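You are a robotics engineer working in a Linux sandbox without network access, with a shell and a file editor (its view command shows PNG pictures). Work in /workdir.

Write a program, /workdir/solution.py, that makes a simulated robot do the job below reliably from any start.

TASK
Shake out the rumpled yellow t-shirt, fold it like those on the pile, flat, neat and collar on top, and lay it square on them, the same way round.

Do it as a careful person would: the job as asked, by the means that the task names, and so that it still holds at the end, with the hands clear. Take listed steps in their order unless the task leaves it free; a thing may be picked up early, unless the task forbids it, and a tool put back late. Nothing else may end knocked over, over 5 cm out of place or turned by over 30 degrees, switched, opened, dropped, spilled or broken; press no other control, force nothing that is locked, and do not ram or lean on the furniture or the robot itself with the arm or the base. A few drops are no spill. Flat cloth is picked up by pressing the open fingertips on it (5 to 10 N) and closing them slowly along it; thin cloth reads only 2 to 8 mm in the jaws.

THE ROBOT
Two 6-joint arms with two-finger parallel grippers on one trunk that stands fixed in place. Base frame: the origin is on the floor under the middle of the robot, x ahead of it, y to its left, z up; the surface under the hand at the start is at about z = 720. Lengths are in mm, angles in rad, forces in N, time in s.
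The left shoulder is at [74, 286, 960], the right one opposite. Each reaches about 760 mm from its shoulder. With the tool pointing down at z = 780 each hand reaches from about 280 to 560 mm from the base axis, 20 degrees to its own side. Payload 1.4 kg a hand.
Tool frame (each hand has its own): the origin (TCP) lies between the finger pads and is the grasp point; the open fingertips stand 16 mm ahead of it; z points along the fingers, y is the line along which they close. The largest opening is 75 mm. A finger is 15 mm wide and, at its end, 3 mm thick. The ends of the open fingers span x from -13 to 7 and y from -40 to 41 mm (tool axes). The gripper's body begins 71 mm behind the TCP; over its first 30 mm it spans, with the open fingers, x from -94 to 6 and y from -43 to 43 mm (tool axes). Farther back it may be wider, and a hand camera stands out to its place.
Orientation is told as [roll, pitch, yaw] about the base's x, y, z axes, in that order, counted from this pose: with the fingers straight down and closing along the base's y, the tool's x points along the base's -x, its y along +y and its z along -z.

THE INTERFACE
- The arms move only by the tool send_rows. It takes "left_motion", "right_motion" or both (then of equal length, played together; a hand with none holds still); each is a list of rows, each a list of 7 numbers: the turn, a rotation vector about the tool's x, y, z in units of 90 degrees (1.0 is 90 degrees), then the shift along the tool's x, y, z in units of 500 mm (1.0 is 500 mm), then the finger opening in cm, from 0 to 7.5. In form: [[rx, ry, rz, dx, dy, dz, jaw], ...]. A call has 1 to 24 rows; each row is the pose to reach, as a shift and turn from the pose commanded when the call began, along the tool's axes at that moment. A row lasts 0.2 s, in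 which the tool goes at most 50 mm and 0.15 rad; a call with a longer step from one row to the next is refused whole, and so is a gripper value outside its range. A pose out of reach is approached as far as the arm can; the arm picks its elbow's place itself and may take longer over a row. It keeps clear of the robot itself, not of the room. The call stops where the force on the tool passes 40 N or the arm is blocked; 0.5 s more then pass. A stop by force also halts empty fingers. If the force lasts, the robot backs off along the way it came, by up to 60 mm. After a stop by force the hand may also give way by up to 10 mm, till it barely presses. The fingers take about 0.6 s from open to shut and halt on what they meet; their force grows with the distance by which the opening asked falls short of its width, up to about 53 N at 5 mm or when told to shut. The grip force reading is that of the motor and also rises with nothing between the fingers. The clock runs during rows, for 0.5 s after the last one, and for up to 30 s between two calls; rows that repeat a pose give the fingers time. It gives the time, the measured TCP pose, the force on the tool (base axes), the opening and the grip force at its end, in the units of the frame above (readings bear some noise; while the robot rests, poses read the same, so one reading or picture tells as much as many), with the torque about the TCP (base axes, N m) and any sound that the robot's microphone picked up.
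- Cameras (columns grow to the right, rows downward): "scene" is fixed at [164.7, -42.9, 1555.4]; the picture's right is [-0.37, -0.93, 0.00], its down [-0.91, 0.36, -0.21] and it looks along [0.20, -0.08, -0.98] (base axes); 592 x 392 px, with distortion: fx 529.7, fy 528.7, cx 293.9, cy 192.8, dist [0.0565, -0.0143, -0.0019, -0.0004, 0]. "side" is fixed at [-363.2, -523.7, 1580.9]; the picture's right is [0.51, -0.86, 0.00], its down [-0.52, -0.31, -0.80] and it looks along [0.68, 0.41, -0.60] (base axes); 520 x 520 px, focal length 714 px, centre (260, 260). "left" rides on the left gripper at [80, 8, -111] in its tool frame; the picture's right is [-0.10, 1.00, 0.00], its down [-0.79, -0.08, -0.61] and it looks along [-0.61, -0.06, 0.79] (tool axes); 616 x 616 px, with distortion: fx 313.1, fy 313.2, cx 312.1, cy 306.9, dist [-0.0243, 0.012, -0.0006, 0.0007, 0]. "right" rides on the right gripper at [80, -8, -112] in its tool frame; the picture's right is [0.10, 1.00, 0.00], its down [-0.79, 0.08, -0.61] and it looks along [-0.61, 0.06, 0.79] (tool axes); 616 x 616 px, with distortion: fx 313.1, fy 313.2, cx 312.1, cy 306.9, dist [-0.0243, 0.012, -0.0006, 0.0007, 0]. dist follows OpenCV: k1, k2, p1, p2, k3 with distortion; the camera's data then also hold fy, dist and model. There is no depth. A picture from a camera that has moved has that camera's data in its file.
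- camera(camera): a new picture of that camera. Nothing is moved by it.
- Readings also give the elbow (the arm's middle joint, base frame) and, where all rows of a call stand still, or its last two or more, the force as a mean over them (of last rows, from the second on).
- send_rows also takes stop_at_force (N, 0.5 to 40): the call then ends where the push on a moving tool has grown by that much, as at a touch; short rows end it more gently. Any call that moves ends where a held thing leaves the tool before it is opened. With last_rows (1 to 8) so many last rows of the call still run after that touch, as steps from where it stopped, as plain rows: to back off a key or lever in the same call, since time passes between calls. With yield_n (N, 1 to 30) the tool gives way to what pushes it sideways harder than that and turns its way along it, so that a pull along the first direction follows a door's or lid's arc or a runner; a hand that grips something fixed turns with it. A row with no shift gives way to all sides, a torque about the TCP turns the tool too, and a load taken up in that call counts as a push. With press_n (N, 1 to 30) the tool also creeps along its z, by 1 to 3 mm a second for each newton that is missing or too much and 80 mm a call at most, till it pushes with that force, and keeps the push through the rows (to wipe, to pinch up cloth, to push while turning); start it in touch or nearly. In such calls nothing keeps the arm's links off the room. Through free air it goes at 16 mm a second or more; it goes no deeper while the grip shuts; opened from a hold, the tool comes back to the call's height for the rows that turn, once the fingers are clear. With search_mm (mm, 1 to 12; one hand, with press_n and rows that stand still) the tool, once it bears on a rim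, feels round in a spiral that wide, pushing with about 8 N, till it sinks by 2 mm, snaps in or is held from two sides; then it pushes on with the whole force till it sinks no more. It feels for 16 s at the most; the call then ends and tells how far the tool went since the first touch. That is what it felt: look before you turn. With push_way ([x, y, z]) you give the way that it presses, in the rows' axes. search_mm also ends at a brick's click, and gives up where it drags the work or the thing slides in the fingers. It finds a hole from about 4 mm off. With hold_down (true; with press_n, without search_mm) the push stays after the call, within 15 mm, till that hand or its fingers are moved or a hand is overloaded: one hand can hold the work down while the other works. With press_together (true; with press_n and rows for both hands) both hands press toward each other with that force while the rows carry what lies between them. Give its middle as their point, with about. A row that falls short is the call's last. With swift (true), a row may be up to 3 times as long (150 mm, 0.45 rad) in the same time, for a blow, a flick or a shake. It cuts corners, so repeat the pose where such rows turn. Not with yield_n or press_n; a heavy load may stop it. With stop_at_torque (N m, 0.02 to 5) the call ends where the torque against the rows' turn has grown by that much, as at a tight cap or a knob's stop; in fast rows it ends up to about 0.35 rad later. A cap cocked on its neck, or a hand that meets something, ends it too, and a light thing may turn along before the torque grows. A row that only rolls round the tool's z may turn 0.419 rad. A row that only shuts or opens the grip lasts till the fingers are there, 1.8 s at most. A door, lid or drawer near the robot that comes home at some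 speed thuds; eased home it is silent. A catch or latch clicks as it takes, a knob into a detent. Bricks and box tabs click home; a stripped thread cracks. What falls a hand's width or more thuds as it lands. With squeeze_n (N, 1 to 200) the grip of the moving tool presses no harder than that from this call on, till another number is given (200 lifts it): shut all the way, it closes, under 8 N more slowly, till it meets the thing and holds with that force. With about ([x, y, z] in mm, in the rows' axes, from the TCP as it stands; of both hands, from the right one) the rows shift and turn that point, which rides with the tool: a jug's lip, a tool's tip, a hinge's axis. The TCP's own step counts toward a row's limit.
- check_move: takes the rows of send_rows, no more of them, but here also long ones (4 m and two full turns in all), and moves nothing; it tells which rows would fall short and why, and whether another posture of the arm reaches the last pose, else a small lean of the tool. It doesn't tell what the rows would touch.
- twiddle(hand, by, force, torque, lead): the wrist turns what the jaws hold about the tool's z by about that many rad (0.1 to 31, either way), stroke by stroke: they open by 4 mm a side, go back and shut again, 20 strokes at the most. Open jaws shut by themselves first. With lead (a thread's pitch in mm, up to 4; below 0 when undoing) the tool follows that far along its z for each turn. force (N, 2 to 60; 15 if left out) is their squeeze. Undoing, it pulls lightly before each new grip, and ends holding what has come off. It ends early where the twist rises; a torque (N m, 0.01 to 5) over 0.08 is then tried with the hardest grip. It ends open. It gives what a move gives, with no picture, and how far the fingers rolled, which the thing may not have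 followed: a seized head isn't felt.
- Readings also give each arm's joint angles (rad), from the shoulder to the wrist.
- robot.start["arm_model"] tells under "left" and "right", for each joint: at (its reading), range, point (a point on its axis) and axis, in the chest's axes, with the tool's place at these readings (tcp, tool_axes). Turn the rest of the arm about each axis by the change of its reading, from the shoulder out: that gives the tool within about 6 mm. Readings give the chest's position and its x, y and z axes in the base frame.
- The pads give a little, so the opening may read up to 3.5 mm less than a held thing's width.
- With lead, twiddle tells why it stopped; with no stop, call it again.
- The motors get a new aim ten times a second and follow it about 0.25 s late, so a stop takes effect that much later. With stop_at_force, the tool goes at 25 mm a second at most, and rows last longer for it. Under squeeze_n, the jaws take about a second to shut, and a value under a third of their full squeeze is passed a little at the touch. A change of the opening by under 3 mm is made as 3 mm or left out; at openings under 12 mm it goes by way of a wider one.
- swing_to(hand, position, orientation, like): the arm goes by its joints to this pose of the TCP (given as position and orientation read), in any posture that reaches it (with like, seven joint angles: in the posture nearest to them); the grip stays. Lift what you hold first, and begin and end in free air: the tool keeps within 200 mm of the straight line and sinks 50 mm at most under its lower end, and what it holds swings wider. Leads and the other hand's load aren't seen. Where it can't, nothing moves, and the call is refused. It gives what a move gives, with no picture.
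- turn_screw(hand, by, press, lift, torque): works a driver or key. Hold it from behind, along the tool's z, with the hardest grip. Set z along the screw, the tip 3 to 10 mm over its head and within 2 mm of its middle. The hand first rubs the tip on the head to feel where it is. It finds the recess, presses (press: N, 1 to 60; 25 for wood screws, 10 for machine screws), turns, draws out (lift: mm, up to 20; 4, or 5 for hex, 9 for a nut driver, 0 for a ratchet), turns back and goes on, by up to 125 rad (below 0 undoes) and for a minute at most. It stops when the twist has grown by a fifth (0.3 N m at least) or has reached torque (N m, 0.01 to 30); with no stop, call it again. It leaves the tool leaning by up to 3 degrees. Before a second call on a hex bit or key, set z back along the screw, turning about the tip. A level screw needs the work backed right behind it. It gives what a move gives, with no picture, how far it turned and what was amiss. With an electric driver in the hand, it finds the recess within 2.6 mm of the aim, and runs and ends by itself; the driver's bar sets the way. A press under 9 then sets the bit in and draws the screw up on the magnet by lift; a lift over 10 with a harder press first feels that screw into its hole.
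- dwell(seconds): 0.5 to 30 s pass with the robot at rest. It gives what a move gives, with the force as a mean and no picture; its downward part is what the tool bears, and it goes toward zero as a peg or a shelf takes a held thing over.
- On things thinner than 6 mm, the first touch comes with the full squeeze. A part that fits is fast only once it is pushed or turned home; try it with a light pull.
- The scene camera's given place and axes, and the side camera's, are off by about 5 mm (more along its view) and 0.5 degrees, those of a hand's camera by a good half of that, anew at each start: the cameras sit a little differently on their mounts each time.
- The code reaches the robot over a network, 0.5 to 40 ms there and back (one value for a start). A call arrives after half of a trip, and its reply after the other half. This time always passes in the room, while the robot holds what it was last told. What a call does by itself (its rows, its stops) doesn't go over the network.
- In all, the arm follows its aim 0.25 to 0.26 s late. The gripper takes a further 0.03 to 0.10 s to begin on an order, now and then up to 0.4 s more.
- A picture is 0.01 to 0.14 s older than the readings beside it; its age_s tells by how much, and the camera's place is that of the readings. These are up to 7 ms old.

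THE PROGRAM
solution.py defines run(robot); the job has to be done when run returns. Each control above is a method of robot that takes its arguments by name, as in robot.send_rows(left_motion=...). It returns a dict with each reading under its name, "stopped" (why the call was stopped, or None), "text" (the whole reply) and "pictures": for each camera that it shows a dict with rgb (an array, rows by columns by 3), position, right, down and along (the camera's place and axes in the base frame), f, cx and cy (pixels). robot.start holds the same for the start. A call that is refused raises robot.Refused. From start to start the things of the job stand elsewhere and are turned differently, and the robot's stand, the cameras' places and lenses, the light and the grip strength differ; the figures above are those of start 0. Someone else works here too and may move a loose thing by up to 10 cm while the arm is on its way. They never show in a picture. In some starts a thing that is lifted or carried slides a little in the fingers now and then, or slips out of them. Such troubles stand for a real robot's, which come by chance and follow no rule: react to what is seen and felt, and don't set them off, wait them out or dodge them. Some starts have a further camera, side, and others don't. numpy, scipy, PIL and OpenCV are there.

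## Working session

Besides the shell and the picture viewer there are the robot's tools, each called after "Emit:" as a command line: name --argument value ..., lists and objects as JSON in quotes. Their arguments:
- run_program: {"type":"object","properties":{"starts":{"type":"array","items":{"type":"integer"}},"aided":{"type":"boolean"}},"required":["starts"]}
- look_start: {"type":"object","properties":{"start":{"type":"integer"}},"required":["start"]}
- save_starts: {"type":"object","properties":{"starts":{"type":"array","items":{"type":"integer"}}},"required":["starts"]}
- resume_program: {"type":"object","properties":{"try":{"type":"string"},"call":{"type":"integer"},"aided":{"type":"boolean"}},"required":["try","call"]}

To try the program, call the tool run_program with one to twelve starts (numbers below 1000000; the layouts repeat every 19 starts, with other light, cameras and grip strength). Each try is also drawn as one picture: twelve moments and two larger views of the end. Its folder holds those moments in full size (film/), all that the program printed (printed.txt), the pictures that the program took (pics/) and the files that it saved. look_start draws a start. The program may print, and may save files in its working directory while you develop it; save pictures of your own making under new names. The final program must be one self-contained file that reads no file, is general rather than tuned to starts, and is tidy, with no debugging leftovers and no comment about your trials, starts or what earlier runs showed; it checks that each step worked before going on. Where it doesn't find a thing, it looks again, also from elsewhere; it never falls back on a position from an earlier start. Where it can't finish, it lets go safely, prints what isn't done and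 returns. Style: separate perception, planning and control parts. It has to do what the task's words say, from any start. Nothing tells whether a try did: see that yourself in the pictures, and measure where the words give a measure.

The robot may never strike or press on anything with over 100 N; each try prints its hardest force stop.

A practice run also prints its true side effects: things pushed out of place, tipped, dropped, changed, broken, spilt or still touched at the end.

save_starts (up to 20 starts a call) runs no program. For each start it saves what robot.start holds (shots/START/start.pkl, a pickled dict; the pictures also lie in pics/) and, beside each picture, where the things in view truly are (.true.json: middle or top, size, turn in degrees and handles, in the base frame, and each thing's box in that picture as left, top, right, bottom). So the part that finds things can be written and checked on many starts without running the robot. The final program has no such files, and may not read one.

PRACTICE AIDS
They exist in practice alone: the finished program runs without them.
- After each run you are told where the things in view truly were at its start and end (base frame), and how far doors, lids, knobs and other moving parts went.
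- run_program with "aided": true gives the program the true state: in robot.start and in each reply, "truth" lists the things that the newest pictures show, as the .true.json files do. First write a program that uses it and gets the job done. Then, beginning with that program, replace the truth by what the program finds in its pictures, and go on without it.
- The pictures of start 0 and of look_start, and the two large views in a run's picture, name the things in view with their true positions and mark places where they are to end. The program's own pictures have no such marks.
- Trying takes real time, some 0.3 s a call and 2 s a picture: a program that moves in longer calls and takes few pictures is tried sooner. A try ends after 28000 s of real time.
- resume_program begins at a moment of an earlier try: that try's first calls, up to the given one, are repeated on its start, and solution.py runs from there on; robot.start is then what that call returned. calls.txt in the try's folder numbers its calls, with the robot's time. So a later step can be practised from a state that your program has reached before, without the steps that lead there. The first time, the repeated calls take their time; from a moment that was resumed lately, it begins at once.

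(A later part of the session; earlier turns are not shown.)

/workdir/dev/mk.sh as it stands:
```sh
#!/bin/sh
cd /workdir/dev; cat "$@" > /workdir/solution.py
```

```bash
cd /workdir/src; wc -l *.py; cat mk.sh; cat a_head.py; cat b_see.py
```

```text
   70 a_head.py
  210 b_see.py
  110 c_reach.py
  155 d_arms.py
  350 e_job.py
   50 fake.py
    9 v1.py
   92 v2.py
   24 x1.py
   51 x2.py
   19 x3.py
   15 x4.py
   76 z_dev.py
 1231 total
#!/bin/bash
cd /workdir/src; cat a_head.py b_see.py c_reach.py d_arms.py e_job.py "$@" > /workdir/solution.py; python3 -m pyflakes /workdir/solution.py 2>/dev/null | head; python3 -m py_compile /workdir/solution.py && wc -l /workdir/solution.py
"""Fold the yellow t-shirt like those on the pile and lay it square on them.

The shirt is shaken out and laid front up, collar away from the robot. Both
sides are folded under along their length. The pile is slid within reach of
both hands, the strip is taken at its half line and drawn over the pile's far
edge, which turns the hem half under, and the pile is slid back to its place.

Lengths are in mm and angles in degrees unless noted. On the shirt, u runs from
the hem to the collar and v from the centre line to the left.
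"""
import contextlib
import itertools

import cv2
import numpy as np
from scipy import ndimage, optimize
from scipy.spatial.transform import Rotation

TABLE_Z = 720
HANDS = ("left", "right")
SIDE = {"left": 1, "right": -1}

# The garment's pattern in (u, v), and the pile of two folded ones.
HALF_BODY = [(0, 166.5), (257, 167), (408, 145), (440, 63), (451, 55), (437, 20)]
BODY = np.array(HALF_BODY + [(u, -v) for u, v in reversed(HALF_BODY)])
OUTLINE = np.array([(u, side * v) for side in (1, -1) for u, v in (HALF_BODY[:2] + [(247, 204), (338, 260)] + HALF_BODY[2:])[::side]])
SLEEVE_ROOM = np.array([(190, 140), (190, 300), (480, 300), (480, 120), (410, 120)], float)
FLOWER_U = 309
MIDDLE_U, COLLAR_U = 229, 446
PILE_LENGTH, PILE_WIDTH, PILE_HEIGHT = 229, 189, 42
PACKET_HEIGHT = 60
PILE_CORNERS = np.array([(u, side * v, height) for u, v in ((-113, 80), (-106, 86), (86, 94), (103, 55))
                         for side in (1, -1) for height in (8, 36)], float)


class Failed(Exception):
    """A step did not work."""


def heading(yaw):
    return np.array([np.cos(np.radians(yaw)), np.sin(np.radians(yaw))])


def bearing(vector):
    return np.degrees(np.arctan2(vector[1], vector[0]))


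def wrapped(angle):
    return (angle + 180) % 360 - 180


class Frame:
    """A place and a direction on the table."""

    def __init__(self, x, y, yaw):
        self.origin, self.yaw = np.array([x, y], float), wrapped(yaw)
        self.axes = np.array([heading(yaw), heading(yaw + 90)])

    def at(self, u, v=0):
        return self.place((u, v))

    def place(self, uv):
        return self.origin + np.asarray(uv, float) @ self.axes

    def local(self, xy):
        return (np.asarray(xy, float) - self.origin) @ self.axes.T

    def moved(self, u, v=0, turn=0):
        return Frame(*self.at(u, v), self.yaw + turn)


# ---------------------------------------------------------------- perception

CELL = 2.0
MAP_CORNER = np.array([100.0, -720.0])
MAP_XY = MAP_CORNER + CELL * np.stack(np.mgrid[:400, :720], -1)


def project(picture, points):
    """Pixel places of points in the base frame; -10 where the camera cannot see them."""
    rays = points - np.asarray(picture["position"])
    depth = np.maximum(rays @ picture["along"], 1e-3)
    x, y = rays @ picture["right"] / depth, rays @ picture["down"] / depth
    k1, k2, p1, p2, k3 = picture.get("dist", np.zeros(5))
    r2 = x * x + y * y
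    radial = 1 + k1 * r2 + k2 * r2 ** 2 + k3 * r2 ** 3
    column = (x * radial + 2 * p1 * x * y + p2 * (r2 + 2 * x * x)) * picture["f"] + picture["cx"]
    row = (y * radial + 2 * p2 * x * y + p1 * (r2 + 2 * y * y)) * picture.get("fy", picture["f"]) + picture["cy"]
    return np.where((r2 < 2.2)[..., None], np.stack([column, row], -1), -10).astype(np.float32)


def opened(mask, size):
    return cv2.morphologyEx(mask.astype(np.uint8), cv2.MORPH_OPEN, np.ones((size, size))) > 0


def raster(polygon):
    """The map cells inside a polygon on the table."""
    cells = np.round((polygon - MAP_CORNER)[:, ::-1] / CELL * 16).astype(np.int32)
    return cv2.fillPoly(np.zeros(MAP_XY.shape[:2], np.uint8), [cells], 1, shift=4) > 0


class TopView:
    """A picture drawn onto the table's plane and sorted into shirt cloth, flower print and bare table.

    In the first clear_rows of the picture, no part of the robot can hide the cloth.
    """

    def __init__(self, picture, clear_rows=0):
        self.eye = np.asarray(picture["position"], float)
        pixels = project(picture, np.dstack([MAP_XY, np.full(MAP_XY.shape[:2], TABLE_Z + 3.0)]))
        smooth = cv2.GaussianBlur(picture["rgb"].astype(np.float32), (0, 0), 0.7)
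        self.rgb = cv2.remap(smooth, pixels[..., 0], pixels[..., 1], cv2.INTER_LINEAR)
        r, g, b = self.rgb.transpose(2, 0, 1)
        yellow = (r > 0.93 * g) & (g > 0.55 * r) & ((g - b > 0.36 * g + 6) | ((g > 240) & (g - b > 22)))
        yellow = opened(yellow, 3)
        purple = opened((b > 1.15 * g + 8) & (r > 1.04 * g + 3), 2)
        self.flower = purple & (ndimage.distance_transform_edt(~yellow) * CELL < 45)
        self.cloth = ndimage.binary_fill_holes(ndimage.binary_closing(yellow | self.flower, iterations=2))
        self.table = opened((g > 1.14 * r + 3) & (g > 0.95 * b), 2) & ~self.cloth
        clear = (pixels > 2).all(-1) & (pixels[..., 0] < smooth.shape[1] - 3) & (pixels[..., 1] < clear_rows)
        self.bare = self.table | (clear & ~self.cloth)
        self.patches, count = ndimage.label(opened(self.cloth, 5))
        self.areas = np.bincount(self.patches.ravel(), minlength=count + 1) * CELL ** 2
        self.areas[0] = 0

    def apparent(self, xy, height):
        """Where a point this high over the table shows on the map."""
        return self.eye[:2] + (xy - self.eye[:2]) / (1 - height / (self.eye[2] - TABLE_Z))

    def points(self, mask, height=0):
        """The places of the masked cells, taken to be this high over the table."""
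        return self.eye[:2] + (MAP_XY[mask] - self.eye[:2]) * (1 - height / (self.eye[2] - TABLE_Z))

    def large_patches(self):
        return [self.patches == label for label in np.nonzero(self.areas > 4000)[0]]

    def patch_near(self, xy):
        patches = self.large_patches()
        if not patches:
            raise Failed("no yellow cloth is in view")
        return min(patches, key=lambda patch: np.linalg.norm(MAP_XY[patch] - xy, axis=1).min())

    def fit(self, cloth, shape, guess, steps, penalty=lambda p: 0, rim=0.0):
        """The parameters at which shape(parameters) has most cloth inside its edge and most table outside."""
        signs = self.bare.astype(np.float32) - cloth

        def cost(parameters):
            polygon = shape(parameters)
            wider = polygon + rim * (polygon - polygon.mean(0))
            return 2 * signs[raster(polygon)].sum() - signs[raster(wider)].sum() + penalty(parameters)

        for scale in (1, 0.4, 0.4):
            simplex = np.vstack([guess, guess + scale * np.diag(steps)])
            guess = optimize.minimize(cost, guess, method="Nelder-Mead",
                                      options=dict(initial_simplex=simplex, xatol=0.3, fatol=2, maxfev=300)).x
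        return guess

    def misfit(self, cloth, polygon):
        """The share of a polygon's area on which the picture disagrees with it."""
        inside = raster(polygon)
        wrong = opened(inside & self.bare, 3).sum() + opened(cloth & ~inside, 3).sum()
        return wrong / inside.sum()


def convex(points):
    return cv2.convexHull(points.astype(np.float32))[:, 0].astype(float)


def silhouette(view, pile, corners=PILE_CORNERS):
    return convex(view.apparent(pile.place(corners[:, :2]), corners[:, 2:]))


def cloth_beside(view, pile):
    """The largest piece of cloth that is not part of the pile."""
    gap = ndimage.distance_transform_edt(~raster(silhouette(view, pile))) * CELL
    pieces = [patch & (gap > 25) if (patch & (gap == 0)).sum() > 200 else patch for patch in view.large_patches()]
    labels, _ = ndimage.label(opened(np.any(pieces + [gap < 0], 0), 5))
    areas = np.bincount(labels.ravel())[1:] * CELL ** 2
    if areas.max(initial=0) < 8000:
        raise Failed("the shirt was not found")
    return labels == 1 + areas.argmax()


def fit_pile(view, cloth, corners=PILE_CORNERS, expected=None):
    """The frame of the pile's middle, the misfit, and the share of the pile that is in view."""
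    def shape(p):
        return silhouette(view, Frame(*p), corners)

    guess = np.r_[view.points(cloth, PILE_HEIGHT / 2).mean(0), 0] if expected is None else np.r_[expected.origin, expected.yaw]
    best = view.fit(cloth, shape, guess, (25, 25, 10), rim=0.3)
    inside = raster(shape(best))
    near = ndimage.binary_dilation(inside, iterations=12)
    return Frame(*best), view.misfit(cloth & near, shape(best)), (inside & cloth).sum() / inside.sum()


def flower_place(view, cloth, height=3):
    """The middle of the flower print, or None if too little of it shows."""
    petals = view.flower & cloth
    return view.points(petals, height).mean(0) if petals.sum() * CELL ** 2 > 1000 else None


class Lie:
    """How the shirt's body lies, front up: spread out, or with its hem half turned under."""

    def __init__(self, view, cloth, flower, halved):
        def frame(p):
            return Frame(*p[:3]).moved(-FLOWER_U)

        def shape(p):
            return view.apparent(frame(p).place(np.maximum(BODY, (p[3] * halved, -np.inf))), 6 * halved)

        guess = np.r_[flower, 0 if halved else bearing(flower - view.points(cloth).mean(0)), 205]
        best = view.fit(cloth, shape, guess, (12, 12, 8, 15), lambda p: 2 * np.sum((p[:2] - flower) ** 2))
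        self.halved, self.frame, self.near_edge = halved, frame(best), best[3] * halved
        sleeves = np.any([raster(self.frame.place(SLEEVE_ROOM * (1, side))) for side in (1, -1)], 0)
        self.misfit, self.flower = view.misfit(cloth & ~sleeves, shape(best)), self.frame.local(flower)


def read_lie(view, cloth):
    """The stage of folding that explains the picture, or None if the shirt is rumpled."""
    flower = flower_place(view, cloth, 8)
    if flower is None:
        return None
    lies = [Lie(view, cloth, flower, halved) for halved in (False, True)]
    lies = [lie for lie in lies if lie.misfit < 0.08 and (not lie.halved or 170 < lie.near_edge < 240)]
    return min(lies, key=lambda lie: lie.misfit, default=None)


def fit_outline(view, cloth):
    """The frame in which the open shirt's outline covers the cloth best, the misfit, and 1 if the front is up, else -1."""
    middle, flower = MAP_XY[cloth].mean(0), flower_place(view, cloth, 8)

    def frame(p):
        return Frame(*p).moved(-MIDDLE_U)

    def shape(p):
        return frame(p).place(OUTLINE)

    def off_flower(p):
        return 0 if flower is None else np.sum((frame(p).at(FLOWER_U) - flower) ** 2)

    def rank(p):
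        return view.misfit(cloth, shape(p)) + off_flower(p) / 40000

    guesses = sorted((np.r_[middle, yaw] for yaw in range(0, 360, 15)), key=rank)[:4]
    best = min((view.fit(cloth, shape, guess, (25, 25, 10), off_flower) for guess in guesses), key=rank)
    return frame(best), rank(best), -1 if flower is None else 1


def corners_of(cloth):
    """Places just inside the corners of the cloth's outline, each with how pointed the corner is (0 to 1)."""
    points, corners = MAP_XY[cloth], []
    for tip in cv2.approxPolyDP(convex(points).astype(np.float32), 10, True)[:, 0]:
        distance = np.linalg.norm(points - tip, axis=1)
        corners.append((points[distance < 55].mean(0), 1 - (distance < 90).sum() * CELL ** 2 / (np.pi * 90 ** 2 / 2)))
    return corners


def nearest_on(cloth, xy):
    """The nearest place that is well inside the cloth."""
    inner = MAP_XY[ndimage.distance_transform_edt(cloth) * CELL > 22]
    return inner[np.linalg.norm(inner - xy, axis=1).argmin()]


class Packet:
    """The folded shirt on the pile, measured in the pile's frame."""

    def __init__(self, view, cloth, pile):
        uv = pile.local(view.points(opened(cloth, 3), PACKET_HEIGHT))
        self.corners = np.vstack([PILE_CORNERS, np.insert(convex(uv), 2, PACKET_HEIGHT, axis=1)])
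        self.low, self.high = uv.min(0), uv.max(0)
        flower = flower_place(view, cloth, PACKET_HEIGHT + 6)
        self.flower = None if flower is None else pile.local(flower)
        self.sides = [(uv[part, 1].max(), uv[part, 1].min()) for part in (uv[:, 0] < -60, np.abs(uv[:, 0]) < 30, uv[:, 0] > 50)]


def has_moved(cloth, now):
    """Whether cloth that was seen before shows as bare table now."""
    return opened(cloth & now.table, 4).sum() > 0.025 * cloth.sum()
```

```bash
cd /workdir/src; cat c_reach.py d_arms.py
```

```text
# ------------------------------------------------------- planning: hand poses
# A hand's pose is told by its fingertips' place, its yaw and its lean, which is
# a vector in degrees that points the way the wrist is tipped from upright.

FINGERS_DOWN = np.diag([-1.0, 1.0, -1.0])
TIP_AHEAD = 16
HAND_HULL = np.array([[100, 0, -112], [100, 0, -150], [-94, 43, -87], [-94, -43, -87],
                      [6, 43, -87], [6, -43, -87], [-90, 0, -200], [0, 0, -200]], float)
LEAN_STEPS = np.array(sorted(np.mgrid[-90:91:2, -90:91:2].reshape(2, -1).T.tolist(), key=lambda l: np.hypot(*l)), float)


def attitude(yaw, lean):
    lean = np.radians(lean)
    tilt = Rotation.from_rotvec(np.stack([-lean[..., 1], lean[..., 0], 0 * lean[..., 0]], -1))
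    return tilt.as_matrix() @ Rotation.from_euler("z", yaw, degrees=True).as_matrix() @ FINGERS_DOWN


def yaw_and_lean(axes):
    up = -axes[:, 2]
    out = np.hypot(*up[:2])
    lean = np.degrees(np.arctan2(out, up[2])) * up[:2] / max(out, 1e-9)
    upright = (attitude(0, lean) @ FINGERS_DOWN).T @ axes @ FINGERS_DOWN
    return bearing(upright[:2, 0]), lean


def arm_margin(hand, tip, axes):
    """How far inside its reach and joint ranges the arm is, and the roll of its wrist (rad)."""
    upper_arm, forearm = 264, 252.2
    x, z = axes[..., :, 0], axes[..., :, 2]
    wrist = tip - 182.3 * z - 44 * x - [60, SIDE[hand] * 300, 960]
    radius = np.hypot(wrist[..., 0], wrist[..., 1])
    outward = wrist * [1, 1, 0] / radius[..., None]
    z_outward = (z * outward).sum(-1)
    pitch = np.arctan2(z_outward, z[..., 2]) % (2 * np.pi)
    out, up = radius - 20 - 74 * np.sin(pitch), wrist[..., 2] - 74 * np.cos(pitch)
    span = np.hypot(out, up)
    elbow = np.arccos(np.clip((span ** 2 - upper_arm ** 2 - forearm ** 2) / (2 * upper_arm * forearm), -1, 1))
    shoulder = np.arctan2(out, up) - np.arctan2(forearm * np.sin(elbow), upper_arm + forearm * np.cos(elbow))
    bend = pitch - shoulder - elbow - 0.24
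    unrolled = outward * np.cos(pitch)[..., None] - np.sin(pitch)[..., None] * [0, 0, 1]
    roll = np.arctan2((np.cross(unrolled, x) * z).sum(-1), (unrolled * x).sum(-1))
    joints = np.minimum.reduce([1.47 - np.abs(bend), 2.75 - elbow, shoulder + 1.45, 1.95 - shoulder,
                                np.hypot(z_outward, z[..., 2]) - 0.2])
    return np.minimum(506 - span, 200 * joints), roll


def pose_margin(hand, tip, axes):
    """Positive where the arm reaches the pose and the hand is clear of the table and the robot's base."""
    hull = tip + np.einsum("...ij,kj->...ki", axes, HAND_HULL)
    clear = np.minimum(hull[..., 2] - TABLE_Z - 18, np.maximum(hull[..., 0] - 167, hull[..., 2] - 885)).min(-1)
    return np.minimum(arm_margin(hand, tip, axes)[0], clear)


def feasible_lean(hand, tip, yaw, lean, level=False):
    """The lean nearest to the wished one that can be reached; with level, both fingertips stay equally high."""
    lean = np.array(lean, float)
    if pose_margin(hand, tip, attitude(yaw, lean)) >= 0:
        return lean
    leans = lean + (np.outer(sorted(range(-90, 91), key=abs), heading(yaw)) if level else LEAN_STEPS)
    leans = leans[np.hypot(*leans.T) < 85]
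    margins = pose_margin(hand, tip, attitude(yaw, leans))
    return leans[np.argmax(np.minimum(margins, 0))]


def tool_pose(hand, tip, yaw, lean):
    """The TCP and the tool's axes, with the roll kept within the wrist's range."""
    axes = attitude(yaw, lean)
    for _ in range(3):
        roll = arm_margin(hand, tip, axes)[1]
        axes = axes @ Rotation.from_euler("z", np.clip(roll, -1.97, 1.97) - roll).as_matrix()
    return tip - TIP_AHEAD * axes[:, 2], axes


def turn_between(first, second):
    return Rotation.from_matrix(second @ first.T).as_rotvec()


def plan_poses(starts, ways, step, level):
    """Tool poses that lead each hand from its (tip, yaw, lean) through its way points, in step with the other."""
    poses = {hand: [] for hand in ways}
    for goals in zip(*ways.values()):
        ends = {hand: (tip, yaw, feasible_lean(hand, tip, yaw, lean, level)) for hand, (tip, yaw, lean) in zip(ways, goals)}
        count = 1
        for hand, end in ends.items():
            shift = np.linalg.norm(tool_pose(hand, *starts[hand])[0] - tool_pose(hand, *end)[0])
            turn = np.hypot(end[1] - starts[hand][1], np.linalg.norm(end[2] - starts[hand][2]))
            count = max(count, int(np.ceil(max(shift / step, turn / 8))))
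        for hand, end in ends.items():
            for share in np.arange(1, count) / count:
                tip, yaw, lean = (a + share * (b - a) for a, b in zip(starts[hand], end))
                poses[hand].append(tool_pose(hand, tip, yaw, feasible_lean(hand, tip, yaw, lean)))
            poses[hand].append(tool_pose(hand, *end))
        starts = ends
    return poses


def subdivided(starts, poses):
    """The same poses, with more put in wherever a step is too long for one row."""
    rows = {hand: [] for hand in poses}
    for goals in zip(*poses.values()):
        steps = {hand: (p - starts[hand][0], turn_between(starts[hand][1], axes)) for hand, (p, axes) in zip(poses, goals)}
        count = max(int(max(np.linalg.norm(shift) / 49.5, np.linalg.norm(turn) / 0.148)) + 1 for shift, turn in steps.values())
        for hand, (shift, turn) in steps.items():
            p, axes = starts[hand]
            rows[hand] += [(p + share * shift, Rotation.from_rotvec(share * turn).as_matrix() @ axes)
                           for share in np.arange(1, count + 1) / count]
        starts = dict(zip(poses, goals))
    return rows


# ------------------------------------------------------------------- control

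CLOTH_WIDTH, TWO_LAYERS = 1.2, 5.7
ROWS_AHEAD_OF_FINGERS = 240


def point(xy, height):
    return np.r_[xy, TABLE_Z + height]


class Arms:
    """Both arms: remembers what was commanded and turns planned poses into rows."""

    def __init__(self, robot):
        self.robot, self.reply = robot, robot.start
        self.command = {hand: self.measured(hand) for hand in HANDS}
        self.jaw = {hand: min(self.width(hand), 75) * (self.width(hand) > 14) for hand in HANDS}
        self.holding = set()

    def measured(self, hand):
        axes = Rotation.from_euler("xyz", self.reply[hand + "_orientation"]).as_matrix() @ FINGERS_DOWN
        return np.array(self.reply[hand + "_position"], float), axes

    def width(self, hand):
        return self.reply[hand + "_grip_width"]

    def layers(self, hand):
        """How many layers of the shirt the shut fingers hold; the pads give under the grip's force."""
        thickness = self.width(hand) + self.reply[hand + "_finger_force"] / 30
        return 0 if self.width(hand) < CLOTH_WIDTH else 1 + (thickness > TWO_LAYERS)

    def state(self, hand):
        """The commanded (tip, yaw, lean)."""
        tcp, axes = self.command[hand]
        return (tcp + TIP_AHEAD * axes[:, 2], *yaw_and_lean(axes))

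    def tip(self, hand):
        """Where the fingertips are read to be."""
        tcp, axes = self.measured(hand)
        return tcp + TIP_AHEAD * axes[:, 2]

    def look(self, camera="scene"):
        return TopView(self.robot.camera(camera=camera)["pictures"][camera], ROWS_AHEAD_OF_FINGERS * (camera in HANDS))

    def rows(self, hand, poses):
        tcp, axes = self.command[hand]
        return [np.r_[Rotation.from_matrix(axes.T @ turned).as_rotvec() / (np.pi / 2),
                      axes.T @ (place - tcp) / 500, self.jaw[hand] / 10].tolist() for place, turned in poses]

    def play(self, poses, **options):
        """Runs through the poses; fails if the arms are stopped, end far off or lose the cloth."""
        poses = subdivided(self.command, poses)
        for first in range(0, len(next(iter(poses.values()))), 24):
            part = {hand: poses[hand][first:first + 24] for hand in poses}
            self.reply = self.robot.send_rows(**{hand + "_motion": self.rows(hand, part[hand]) for hand in part}, **options)
            lagging = [hand for hand in part if np.linalg.norm(self.measured(hand)[0] - part[hand][-1][0]) > 35]
            for hand in part:
                cut_short = self.reply["stopped"] or "short" in self.reply["text"] or hand in lagging
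                self.command[hand] = self.measured(hand) if cut_short else part[hand][-1]
            if any(self.width(hand) < CLOTH_WIDTH / 2 for hand in self.holding):
                raise Failed("the cloth slipped from the fingers")
            if self.reply["stopped"]:
                raise Failed(f"the arms were stopped: {self.reply['stopped']}")
            if lagging and "press_n" not in options:
                raise Failed(f"the {lagging[0]} hand did not get to its place")

    def move(self, ways, step=48, level=False):
        """Leads each hand through its list of (tip, yaw, lean), step mm to the row."""
        self.play(plan_poses({hand: self.state(hand) for hand in ways}, ways, step, level))

    def shifted(self, hand, *shifts):
        """Way points at these shifts from where the hand is, turned as it is."""
        tip, yaw, lean = self.state(hand)
        return [(tip + shift, yaw, lean) for shift in shifts]

    def set_jaws(self, hands, opening):
        self.jaw.update({hand: opening for hand in hands})
        self.holding -= set(hands)
        self.play({hand: [self.command[hand]] for hand in hands})

    def press(self, hand, force):
        """Lowers the hand until it bears on what is under it."""
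        down = (self.command[hand][1].T @ [0, 0, -1]).tolist()
        for _ in range(3):
            self.play({hand: [self.command[hand]] * 4}, press_n=force, push_way=down)
            if self.reply[hand + "_wrist_force"][2] > 0.4 * force:
                return

    def trust_height(self, hand, share=1.0):
        """Takes over a share of the read height, so that the next move makes up for the arm's sag."""
        tcp, axes = self.command[hand]
        self.command[hand] = (tcp + [0, 0, share * (self.measured(hand)[0][2] - tcp[2])], axes)

    def rise(self, hand, height):
        """Lifts the hand after a press, and takes over the height that the press has left it at."""
        tcp, axes = self.command[hand]
        self.play({hand: [(tcp + [0, 0, height * share], axes) for share in (1 / 3, 2 / 3, 1)]})
        self.trust_height(hand)

    def tension(self):
        """How hard the cloth between the hands pulls them together."""
        return (self.reply["right_wrist_force"][1] - self.reply["left_wrist_force"][1]) / 2

    def hover(self, hand, xy, yaw, lean=(0, 0), opening=50, height=4):
        """Brings the open hand over a place where it is to pinch."""
        self.jaw[hand] = opening
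        lean = feasible_lean(hand, point(xy, height), yaw, lean, level=True)
        self.move({hand: [(point(xy, height + 45), yaw, lean)]})

    def pinch(self, hand, xy, yaw, lean=(0, 0), opening=50, height=4, retreat=(0, 0), layers=1):
        """Presses the open fingertips on the cloth, closes them and lifts a little; each new try is further by retreat."""
        for attempt in range(3):
            place = xy + attempt * np.asarray(retreat)
            if self.jaw[hand] != opening or np.linalg.norm(self.state(hand)[0] - point(place, height + 45)) > 3:
                self.hover(hand, place, yaw, lean, opening, height)
            self.move({hand: [(point(place, height), yaw, lean)]}, step=25, level=True)
            self.press(hand, 10)
            self.set_jaws([hand], 0)
            self.rise(hand, 24)
            if self.layers(hand) >= layers:
                self.holding.add(hand)
                return
            self.set_jaws([hand], opening)
        raise Failed(f"the {hand} hand could not pinch the cloth")

    def let_go(self, hands, way_out):
        """Opens, draws the fingers out of the cloth along way_out and parks."""
        self.set_jaws(hands, 30)
        out = np.asarray(way_out)
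        self.move({hand: self.shifted(hand, np.r_[14 * out, 10], np.r_[18 * out + [0, 8 * SIDE[hand]], 80]) + [parked(hand)]
                   for hand in hands})

    def park(self, hands=HANDS):
        """Takes the hands up and aside, out of the scene camera's view of the work."""
        away = [hand for hand in hands if np.linalg.norm(self.state(hand)[0] - parked(hand)[0]) > 20]
        if away:
            self.move({hand: self.shifted(hand, [0, 0, max(0, 840 - self.state(hand)[0][2])]) + [parked(hand)] for hand in away})

    def withdraw(self):
        """Lets go of whatever is held, low over the table, and parks one hand after the other as far as they can go."""
        held, self.holding = [hand for hand in HANDS if hand in self.holding], set()
        with contextlib.suppress(Failed):
            if held:
                self.move({hand: self.shifted(hand, [0, 0, min(0, TABLE_Z + 110 - self.state(hand)[0][2])]) for hand in held}, step=35)
        with contextlib.suppress(Failed):
            self.set_jaws(HANDS, 50)
        for hand in 2 * sorted(HANDS, key=lambda hand: -self.state(hand)[0][0]):
            with contextlib.suppress(Failed):
                self.park([hand])


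def parked(hand):
    return np.array([330.0, 420 * SIDE[hand], 885]), 20 * SIDE[hand], (0, 0)
```

```bash
cd /workdir/src; cat e_job.py
```

```text
# ---------------------------------------------------------- planning: the job

SHAKE = [(45, 0), (-45, -15), (45, 0), (-45, -15), (45, 0), (0, 0)]
HANG_HEIGHT = 430
LAY_WAY = {1: [(235, 430), (420, 210), (560, 60), (625, 22)], -1: [(640, 440), (430, 200), (300, 60), (240, 22)]}
HALF_LINE_U, HALF_LINE_V = 212, 140
HALF_WAY = [(0, 225), (0.22, 160), (0.57, 80), (0.78, 35), (1, 18)]
NEAR_INSET = 48
PINCH_V = (-92, -88)
TENSION = 14
LIFT = (90, 230)
SKEW = (20, -16)
END = (-76, -50)
RISE = [(70, 295), (0, 305)]
DESCENT = [(-20, 250), (50, 185), (125, 160)]
RETURN = [(60, 145), (10, 100), (-32, 55)]
CARRY_LEANS = ((-4, 4), (0, -32))
END_LEANS = ((-12, 26), (4, -16))
PILE_GAP = 165
PUSH_LEAN, PUSH_HEIGHT = 4, 9


def pinch_yaws(spots):
    """The hands' yaws for pinches at these places, which are then turned to lie across the robot."""
    turn = wrapped(bearing(spots["left"] - spots["right"]) - 90) if len(spots) == 2 else 0
    return {hand: np.clip(turn / 2, -35, 35) - 30 * SIDE[hand] for hand in spots}


def strain(spots):
    """How awkward pinches at these places are; infinite if they cannot be made."""
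    total = 0
    if len(spots) == 2:
        ahead, aside = spots["left"] - spots["right"]
        if aside < -0.3 * abs(ahead) or np.hypot(ahead, aside) < 215:
            return np.inf
        total = abs(ahead) / np.hypot(ahead, aside) * 0.1
    for hand, yaw in pinch_yaws(spots).items():
        tip = point(spots[hand], 4)
        lean = feasible_lean(hand, tip, yaw, (0, 0), level=True)
        if np.hypot(*lean) > 32 or pose_margin(hand, tip, attitude(yaw, lean)) < 0:
            return np.inf
        total += np.hypot(*lean) / 300
    return total


def edge_grasp(view, cloth):
    """If the shirt lies about open: two pinches on an edge, and the way to lay it that brings the front up."""
    shirt, misfit, face = fit_outline(view, cloth)
    if misfit > 0.3:
        return None
    edges = [((400, 128), (400, -128), 1, 0), ((30, 138), (30, -138), -1, 0.05)]
    edges += [((u, side * 138), (395, side * 128), None, 0.5 + u / 500) for side in (1, -1) for u in (30, 90)]
    grasps = []
    for *ends, wanted_way, cost in edges:
        places = [nearest_on(cloth, shirt.place(end)) for end in ends]
        cost += sum(np.linalg.norm(place - shirt.place(end)) for place, end in zip(places, ends)) / 100
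        for left, right in (places, places[::-1]):
            way = -face * int(np.sign(Frame(*right, bearing(left - right) - 90).local(shirt.at(MIDDLE_U))[0]))
            spots = {"left": left, "right": right}
            if wanted_way in (None, way):
                grasps.append((cost + strain(spots), spots, way))
    cost, spots, way = min(grasps, key=lambda grasp: grasp[0])
    return (spots, way) if cost < 1.5 else None


def corner_grasp(cloth, held_last):
    """Pinches at pointed corners: two if the shirt is spread enough for that, and not the two that were held last."""
    corners = corners_of(cloth)
    grasps = [(1.5 - pointed + strain({hand: spot}), {hand: spot}) for spot, pointed in corners for hand in HANDS]
    grasps += [(3, {hand: nearest_on(cloth, np.array([400, 150 * SIDE[hand]]))}) for hand in HANDS]
    if cloth.sum() * CELL ** 2 > 55000:
        for (left, left_pointed), (right, right_pointed) in itertools.permutations(corners, 2):
            spots = {"left": left, "right": right}
            again = all(any(np.linalg.norm(spot - last) < 90 for last in held_last) for spot in (left, right))
            grasps.append((again + strain(spots) - left_pointed - right_pointed, spots))
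    return min(grasps, key=lambda grasp: grasp[0])[1]


def next_stretch(pile, goal, way):
    """The pile's frame after the next push, and how far from the middle of its side to push it."""
    ahead, aside = goal.origin - pile.origin
    stretches = np.ceil(abs(aside) / 135)
    aside /= stretches
    ahead = np.clip(ahead / max(stretches - 0.6, 1), -0.7 * abs(aside), 0.7 * abs(aside))
    turn = np.clip(wrapped(goal.yaw - pile.yaw), -0.1 * abs(aside), 0.1 * abs(aside))
    end = Frame(*(pile.origin + (ahead, aside)), pile.yaw + turn)
    du, dv = pile.moved(0, 0, turn / 2).local(end.origin)
    return end, np.clip((way * 80 ** 2 * np.radians(turn) - PILE_WIDTH / 2 * du) / abs(dv), -60, 60)


def pushing_pose(pile, way, offset, gap, height):
    """The right hand's pose beside the pile, for a push to the left (way 1) or right (way -1)."""
    return point(pile.at(offset, -way * (PILE_WIDTH / 2 + gap)), height), pile.yaw - 93 * way, -way * PUSH_LEAN * pile.axes[1]


class Job:
    def __init__(self, robot):
        self.arms = Arms(robot)
        self.home = self.pile = None
        self.pile_corners = PILE_CORNERS
        self.held_last = []
        self.on_pile = self.fetched = False

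    # Looking

    def find_pile(self):
        """Looks for the pile with the right hand's camera, from one place after another."""
        near = [] if self.pile is None else [self.pile.origin + [-40, -30]]
        for xy in near + [(330, -420), (330, -280), (420, -520), (450, -330), (330, -120)]:
            self.arms.move({"right": [(point(xy, 165), -20, (0, 0))]})
            view = self.arms.look("right")
            fits = [(*fit_pile(view, patch), flower_place(view, patch, PILE_HEIGHT)) for patch in view.large_patches()]
            piles = [pile for pile, misfit, seen, flower in fits if misfit < 0.1 and seen > 0.4 and abs(pile.yaw) < 35
                     and flower is not None and np.linalg.norm(pile.local(flower)) < 45]
            if piles:
                self.pile = min(piles, key=lambda pile: pile.origin[1])
                return
        raise Failed("the pile was not found")

    def sight_pile(self, way):
        """Measures the pile from close by, with the hand over the side on which it pushes."""
        for _ in range(3):
            self.arms.move({"right": [pushing_pose(self.pile, way, 0, 28, 95)]})
            view = self.arms.look("right")
            pile, misfit, seen = fit_pile(view, view.patch_near(self.pile.origin), self.pile_corners, self.pile)
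            if misfit > 0.35 or seen < 0.12:
                raise Failed("the pile was not seen from close by")
            off, self.pile = np.linalg.norm(pile.origin - self.pile.origin), pile
            if off < 35:
                return

    def refine_pile(self, view):
        """Blends what the scene camera shows of the pile into its place."""
        pile, _, seen = fit_pile(view, view.cloth, expected=self.pile)
        if seen > 0.8 and np.linalg.norm(pile.origin - self.pile.origin) < 40:
            self.pile = Frame(*(pile.origin + (0.2, 0.5) * (self.pile.origin - pile.origin)), pile.yaw)

    def see_shirt(self):
        """The scene's view with the hands aside, and the shirt's cloth in it."""
        self.arms.park()
        view = self.arms.look()
        return view, cloth_beside(view, self.pile)

    def approach(self, cloth, hand, *where, **how):
        """Brings a hand over its pinch, and makes sure that the shirt still lies as it was seen."""
        self.arms.hover(hand, *where, **how)
        if has_moved(cloth, self.arms.look()):
            raise Failed("the shirt has been moved")

    # Spreading

    def stretch(self, x, y, half):
        """Takes the hands apart until the cloth between them is taut; returns half of their distance."""
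        slack = None
        for half in np.arange(half, 290, 15):
            self.arms.move({hand: [(point((x, y + SIDE[hand] * half), HANG_HEIGHT), -30 * SIDE[hand], (0, 0))] for hand in HANDS})
            slack = self.arms.tension() if slack is None else min(slack, self.arms.tension())
            if self.arms.tension() > slack + 6:
                return half - 12
        return half

    def hang_and_lay(self, spots, way, height=10, taut=False):
        """Lifts the shirt at one place or two, shakes it and lays it down moving ahead (way 1) or back (way -1)."""
        arms, yaws = self.arms, pinch_yaws(spots)
        for hand in sorted(spots, key=lambda hand: -spots[hand][0]):
            arms.pinch(hand, spots[hand], yaws[hand], opening=44, height=height)
        half = np.linalg.norm(np.ptp(list(spots.values()), axis=0)) / 2
        y = np.clip(self.pile.origin[1] + 400, -50, 90)

        def carry(stages, step):
            arms.move({hand: [(point((x, y + SIDE[hand] * half), z), -30 * SIDE[hand], (0, 0)) for x, z in stages]
                       for hand in spots}, step=step)

        arms.move({hand: arms.shifted(hand, [0, 0, 130]) for hand in spots})
        carry([(430, HANG_HEIGHT)], 45)
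        self.on_pile, self.pile_corners = False, PILE_CORNERS
        if len(spots) == 2 and not taut:
            half = self.stretch(430, y, min(half, 260))
        carry([(430 + dx, HANG_HEIGHT + dz) for dx, dz in SHAKE] + LAY_WAY[way][:1], 48)
        carry(LAY_WAY[way][1:], 38)
        self.held_last = [arms.tip(hand)[:2] for hand in spots]
        arms.let_go(list(spots), (way, 0))

    def spread(self, view, cloth):
        """Opens a rumpled or wrongly turned shirt by one more step."""
        grasp = edge_grasp(view, cloth)
        spots, way = grasp or (corner_grasp(cloth, self.held_last), -1)
        first = max(spots, key=lambda hand: spots[hand][0])
        self.approach(cloth, first, spots[first], pinch_yaws(spots)[first], opening=44, height=10)
        self.hang_and_lay(spots, way, taut=grasp is not None)

    # Folding

    def shake_and_halve(self, lie, cloth):
        """Lifts the shirt by its half line, shakes it out and lays it down with the hem half under."""
        arms, line = self.arms, lie.frame.moved(HALF_LINE_U)
        where = {hand: (line.at(0, SIDE[hand] * HALF_LINE_V), line.yaw - 90 * SIDE[hand]) for hand in HANDS}
        self.approach(cloth, "left", *where["left"], opening=45)
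        for hand in HANDS:
            arms.pinch(hand, *where[hand], opening=45, retreat=-5 * SIDE[hand] * line.axes[1])
        half = np.linalg.norm(arms.state("left")[0] - arms.state("right")[0]) / 2 + 3

        def carry(stages, step):
            arms.move({hand: [(point(frame.at(0, SIDE[hand] * half), height), frame.yaw - 90 * SIDE[hand], (0, 0))
                              for frame, height in stages] for hand in HANDS}, step=step)

        x, y = (self.home or self.pile).origin
        out, length = Frame(640, np.clip(y + 530, 60, 100), 0), np.interp(x, (400, 470), (368, 335))
        shake = [(out.moved(-110), 310), (out.moved(-130), 275)] * 3
        carry([(line, 120), (Frame(max(line.origin[0], 460), line.origin[1], 0), 275)] + shake + [(out, 270)], 45)
        carry([(out.moved(-share * length), height) for share, height in HALF_WAY], 35)
        arms.let_go(HANDS, (-1, 0))

    def take_crease(self, lie, cloth):
        """Pinches the right fold line, its near end with the left hand; returns the (u, v) that each hand is to hold."""
        arms, shirt = self.arms, lie.frame
        near, far = shirt.at(lie.near_edge + NEAR_INSET, PINCH_V[0]), shirt.at(np.clip(2 * lie.near_edge - 18, 388, 410), PINCH_V[1])
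        self.approach(cloth, "right", far, shirt.yaw, opening=50, height=8)
        arms.pinch("right", far, shirt.yaw, opening=50, height=8, retreat=-7 * shirt.axes[0])
        arms.move({"right": [(point(arms.state("right")[0][:2], 20), shirt.yaw, (0, -40))]}, step=30)
        arms.pinch("left", near, shirt.yaw, opening=52, height=8, retreat=7 * shirt.axes[0], layers=2)
        return np.array([shirt.local(arms.tip(hand)[:2]) - (SIDE[hand] * TENSION / 2, 0) for hand in HANDS])

    def carry_crease(self, stages, step):
        """Moves the hands through stages of (frame, (u, v) of each hand, height, lean of each hand)."""
        self.arms.move({hand: [(point(frame.place(uv[i]), height), frame.yaw, leans[i]) for frame, uv, height, leans in stages]
                        for i, hand in enumerate(HANDS)}, step=step)

    def fold_sides(self, lie, cloth):
        """Lifts the shirt by its right fold line and lays it to and fro on the pile, which turns both sides under."""
        held, goal = self.take_crease(lie, cloth), self.pile.moved(5 - (lie.near_edge + COLLAR_U) / 2)
        self.on_pile = True

        def over_pile(way, skew, leans):
            return [(goal, np.c_[held[:, 0], np.add(skew, v)], PILE_HEIGHT + height, leans) for v, height in way]

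        limit = -255 - self.pile.origin[1]
        self.carry_crease([(lie.frame, held + (0, 20), height, CARRY_LEANS) for height in LIFT]
                          + over_pile(np.add(RISE, (limit, 0)), SKEW, CARRY_LEANS), 40)
        self.peek()
        self.carry_crease(over_pile(DESCENT, SKEW, CARRY_LEANS), 30)
        self.peek()
        end = np.add(END, (0, -14 * (self.arms.layers("right") < 2)))
        shift = end - end.mean()
        self.carry_crease(over_pile(RETURN[:1], 0.5 * np.array(SKEW), CARRY_LEANS) + over_pile(RETURN[1:2], 0.3 * shift, CARRY_LEANS)
                          + over_pile(RETURN[2:], 0.8 * shift, END_LEANS) + over_pile([(0, 26)], end, END_LEANS), 28)
        for hand in ("right", "left"):
            self.arms.let_go([hand], -goal.axes[1])

    def peek(self):
        pass

    def check_packet(self):
        view = self.arms.look()
        self.pile_corners = Packet(view, view.patch_near(self.pile.origin), self.pile).corners

    # Sliding the pile

    def push(self, way, end, offset):
        """Pushes the pile by its lower shirt, and keeps the fingertips just over the table by their readings."""
        arms, start = self.arms, self.pile
        arms.move({"right": [pushing_pose(start, way, offset, 28, z) for z in (70, PUSH_HEIGHT + 5)]}, step=40)
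        arms.trust_height("right", 0.5)
        arms.move({"right": [pushing_pose(start, way, offset, 4, PUSH_HEIGHT)]}, step=15)
        count = int(np.linalg.norm(end.origin - start.origin) / 50) + 1
        for share in np.arange(1, count + 1) / count:
            arms.trust_height("right", 0.7)
            self.pile = Frame(*(start.origin + share * (end.origin - start.origin)), start.yaw + share * (end.yaw - start.yaw))
            arms.move({"right": [pushing_pose(self.pile, way, offset, 0, PUSH_HEIGHT)]}, step=20)
        arms.move({"right": [pushing_pose(end, way, offset, 28, z) for z in (PUSH_HEIGHT + 5, 70)]}, step=40)

    def slide_pile(self, goal):
        """Pushes the pile sideways to the goal, and measures it after each stretch."""
        way = int(np.sign(goal.origin[1] - self.pile.origin[1]))
        self.arms.jaw["right"] = 75
        for _ in range(6):
            self.sight_pile(way)
            if way * (goal.origin[1] - self.pile.origin[1]) < 18:
                return
            self.push(way, *next_stretch(self.pile, goal, way))
        raise Failed("the pile does not slide")

    def fetch_pile(self, lie):
        """Notes the pile's place as it will be seen on the way back, and slides it up to the shirt."""
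        if self.home is None:
            self.arms.jaw["right"] = 75
            self.sight_pile(-1)
            self.home = self.pile
        self.fetched = True
        self.slide_pile(Frame(np.clip(self.home.origin[0], 375, 400), lie.frame.at(325, -PILE_GAP - PILE_WIDTH / 2)[1], 0))

    def return_pile(self):
        """Slides the pile back to where it stood."""
        self.slide_pile(self.home)
        if np.linalg.norm(self.pile.origin - self.home.origin) > 40:
            raise Failed("the pile is not back in its place")
        self.fetched = False

    # The whole

    def advance(self):
        """Does the step that the shirt's lie calls for; tells whether the shirt now lies folded on the pile."""
        if self.on_pile:
            raise Failed("on pile")
        view, cloth = self.see_shirt()
        lie = read_lie(view, cloth)
        if lie is None or abs(lie.frame.yaw) > 20:
            if self.fetched:
                self.return_pile()
            else:
                self.spread(view, cloth)
        elif not lie.halved:
            self.shake_and_halve(lie, cloth)
        elif lie.frame.local(self.pile.origin)[1] < -PILE_GAP - PILE_WIDTH / 2 - 45:
            self.fetch_pile(lie)
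        else:
            self.refine_pile(view)
            self.fold_sides(lie, cloth)
            self.check_packet()
            return True
        return False

    def do(self):
        self.arms.park()
        self.find_pile()
        for _ in range(STEPS):
            try:
                if self.advance():
                    break
            except Failed as trouble:
                print("Trouble:", trouble)
                self.arms.withdraw()
                if self.on_pile:
                    break
        if self.fetched:
            self.return_pile()
        self.arms.park()


STEPS = 4


def run(robot):
    job = Job(robot)
    try:
        job.do()
    except Failed as trouble:
        print("Not done:", trouble)
        job.arms.withdraw()
```

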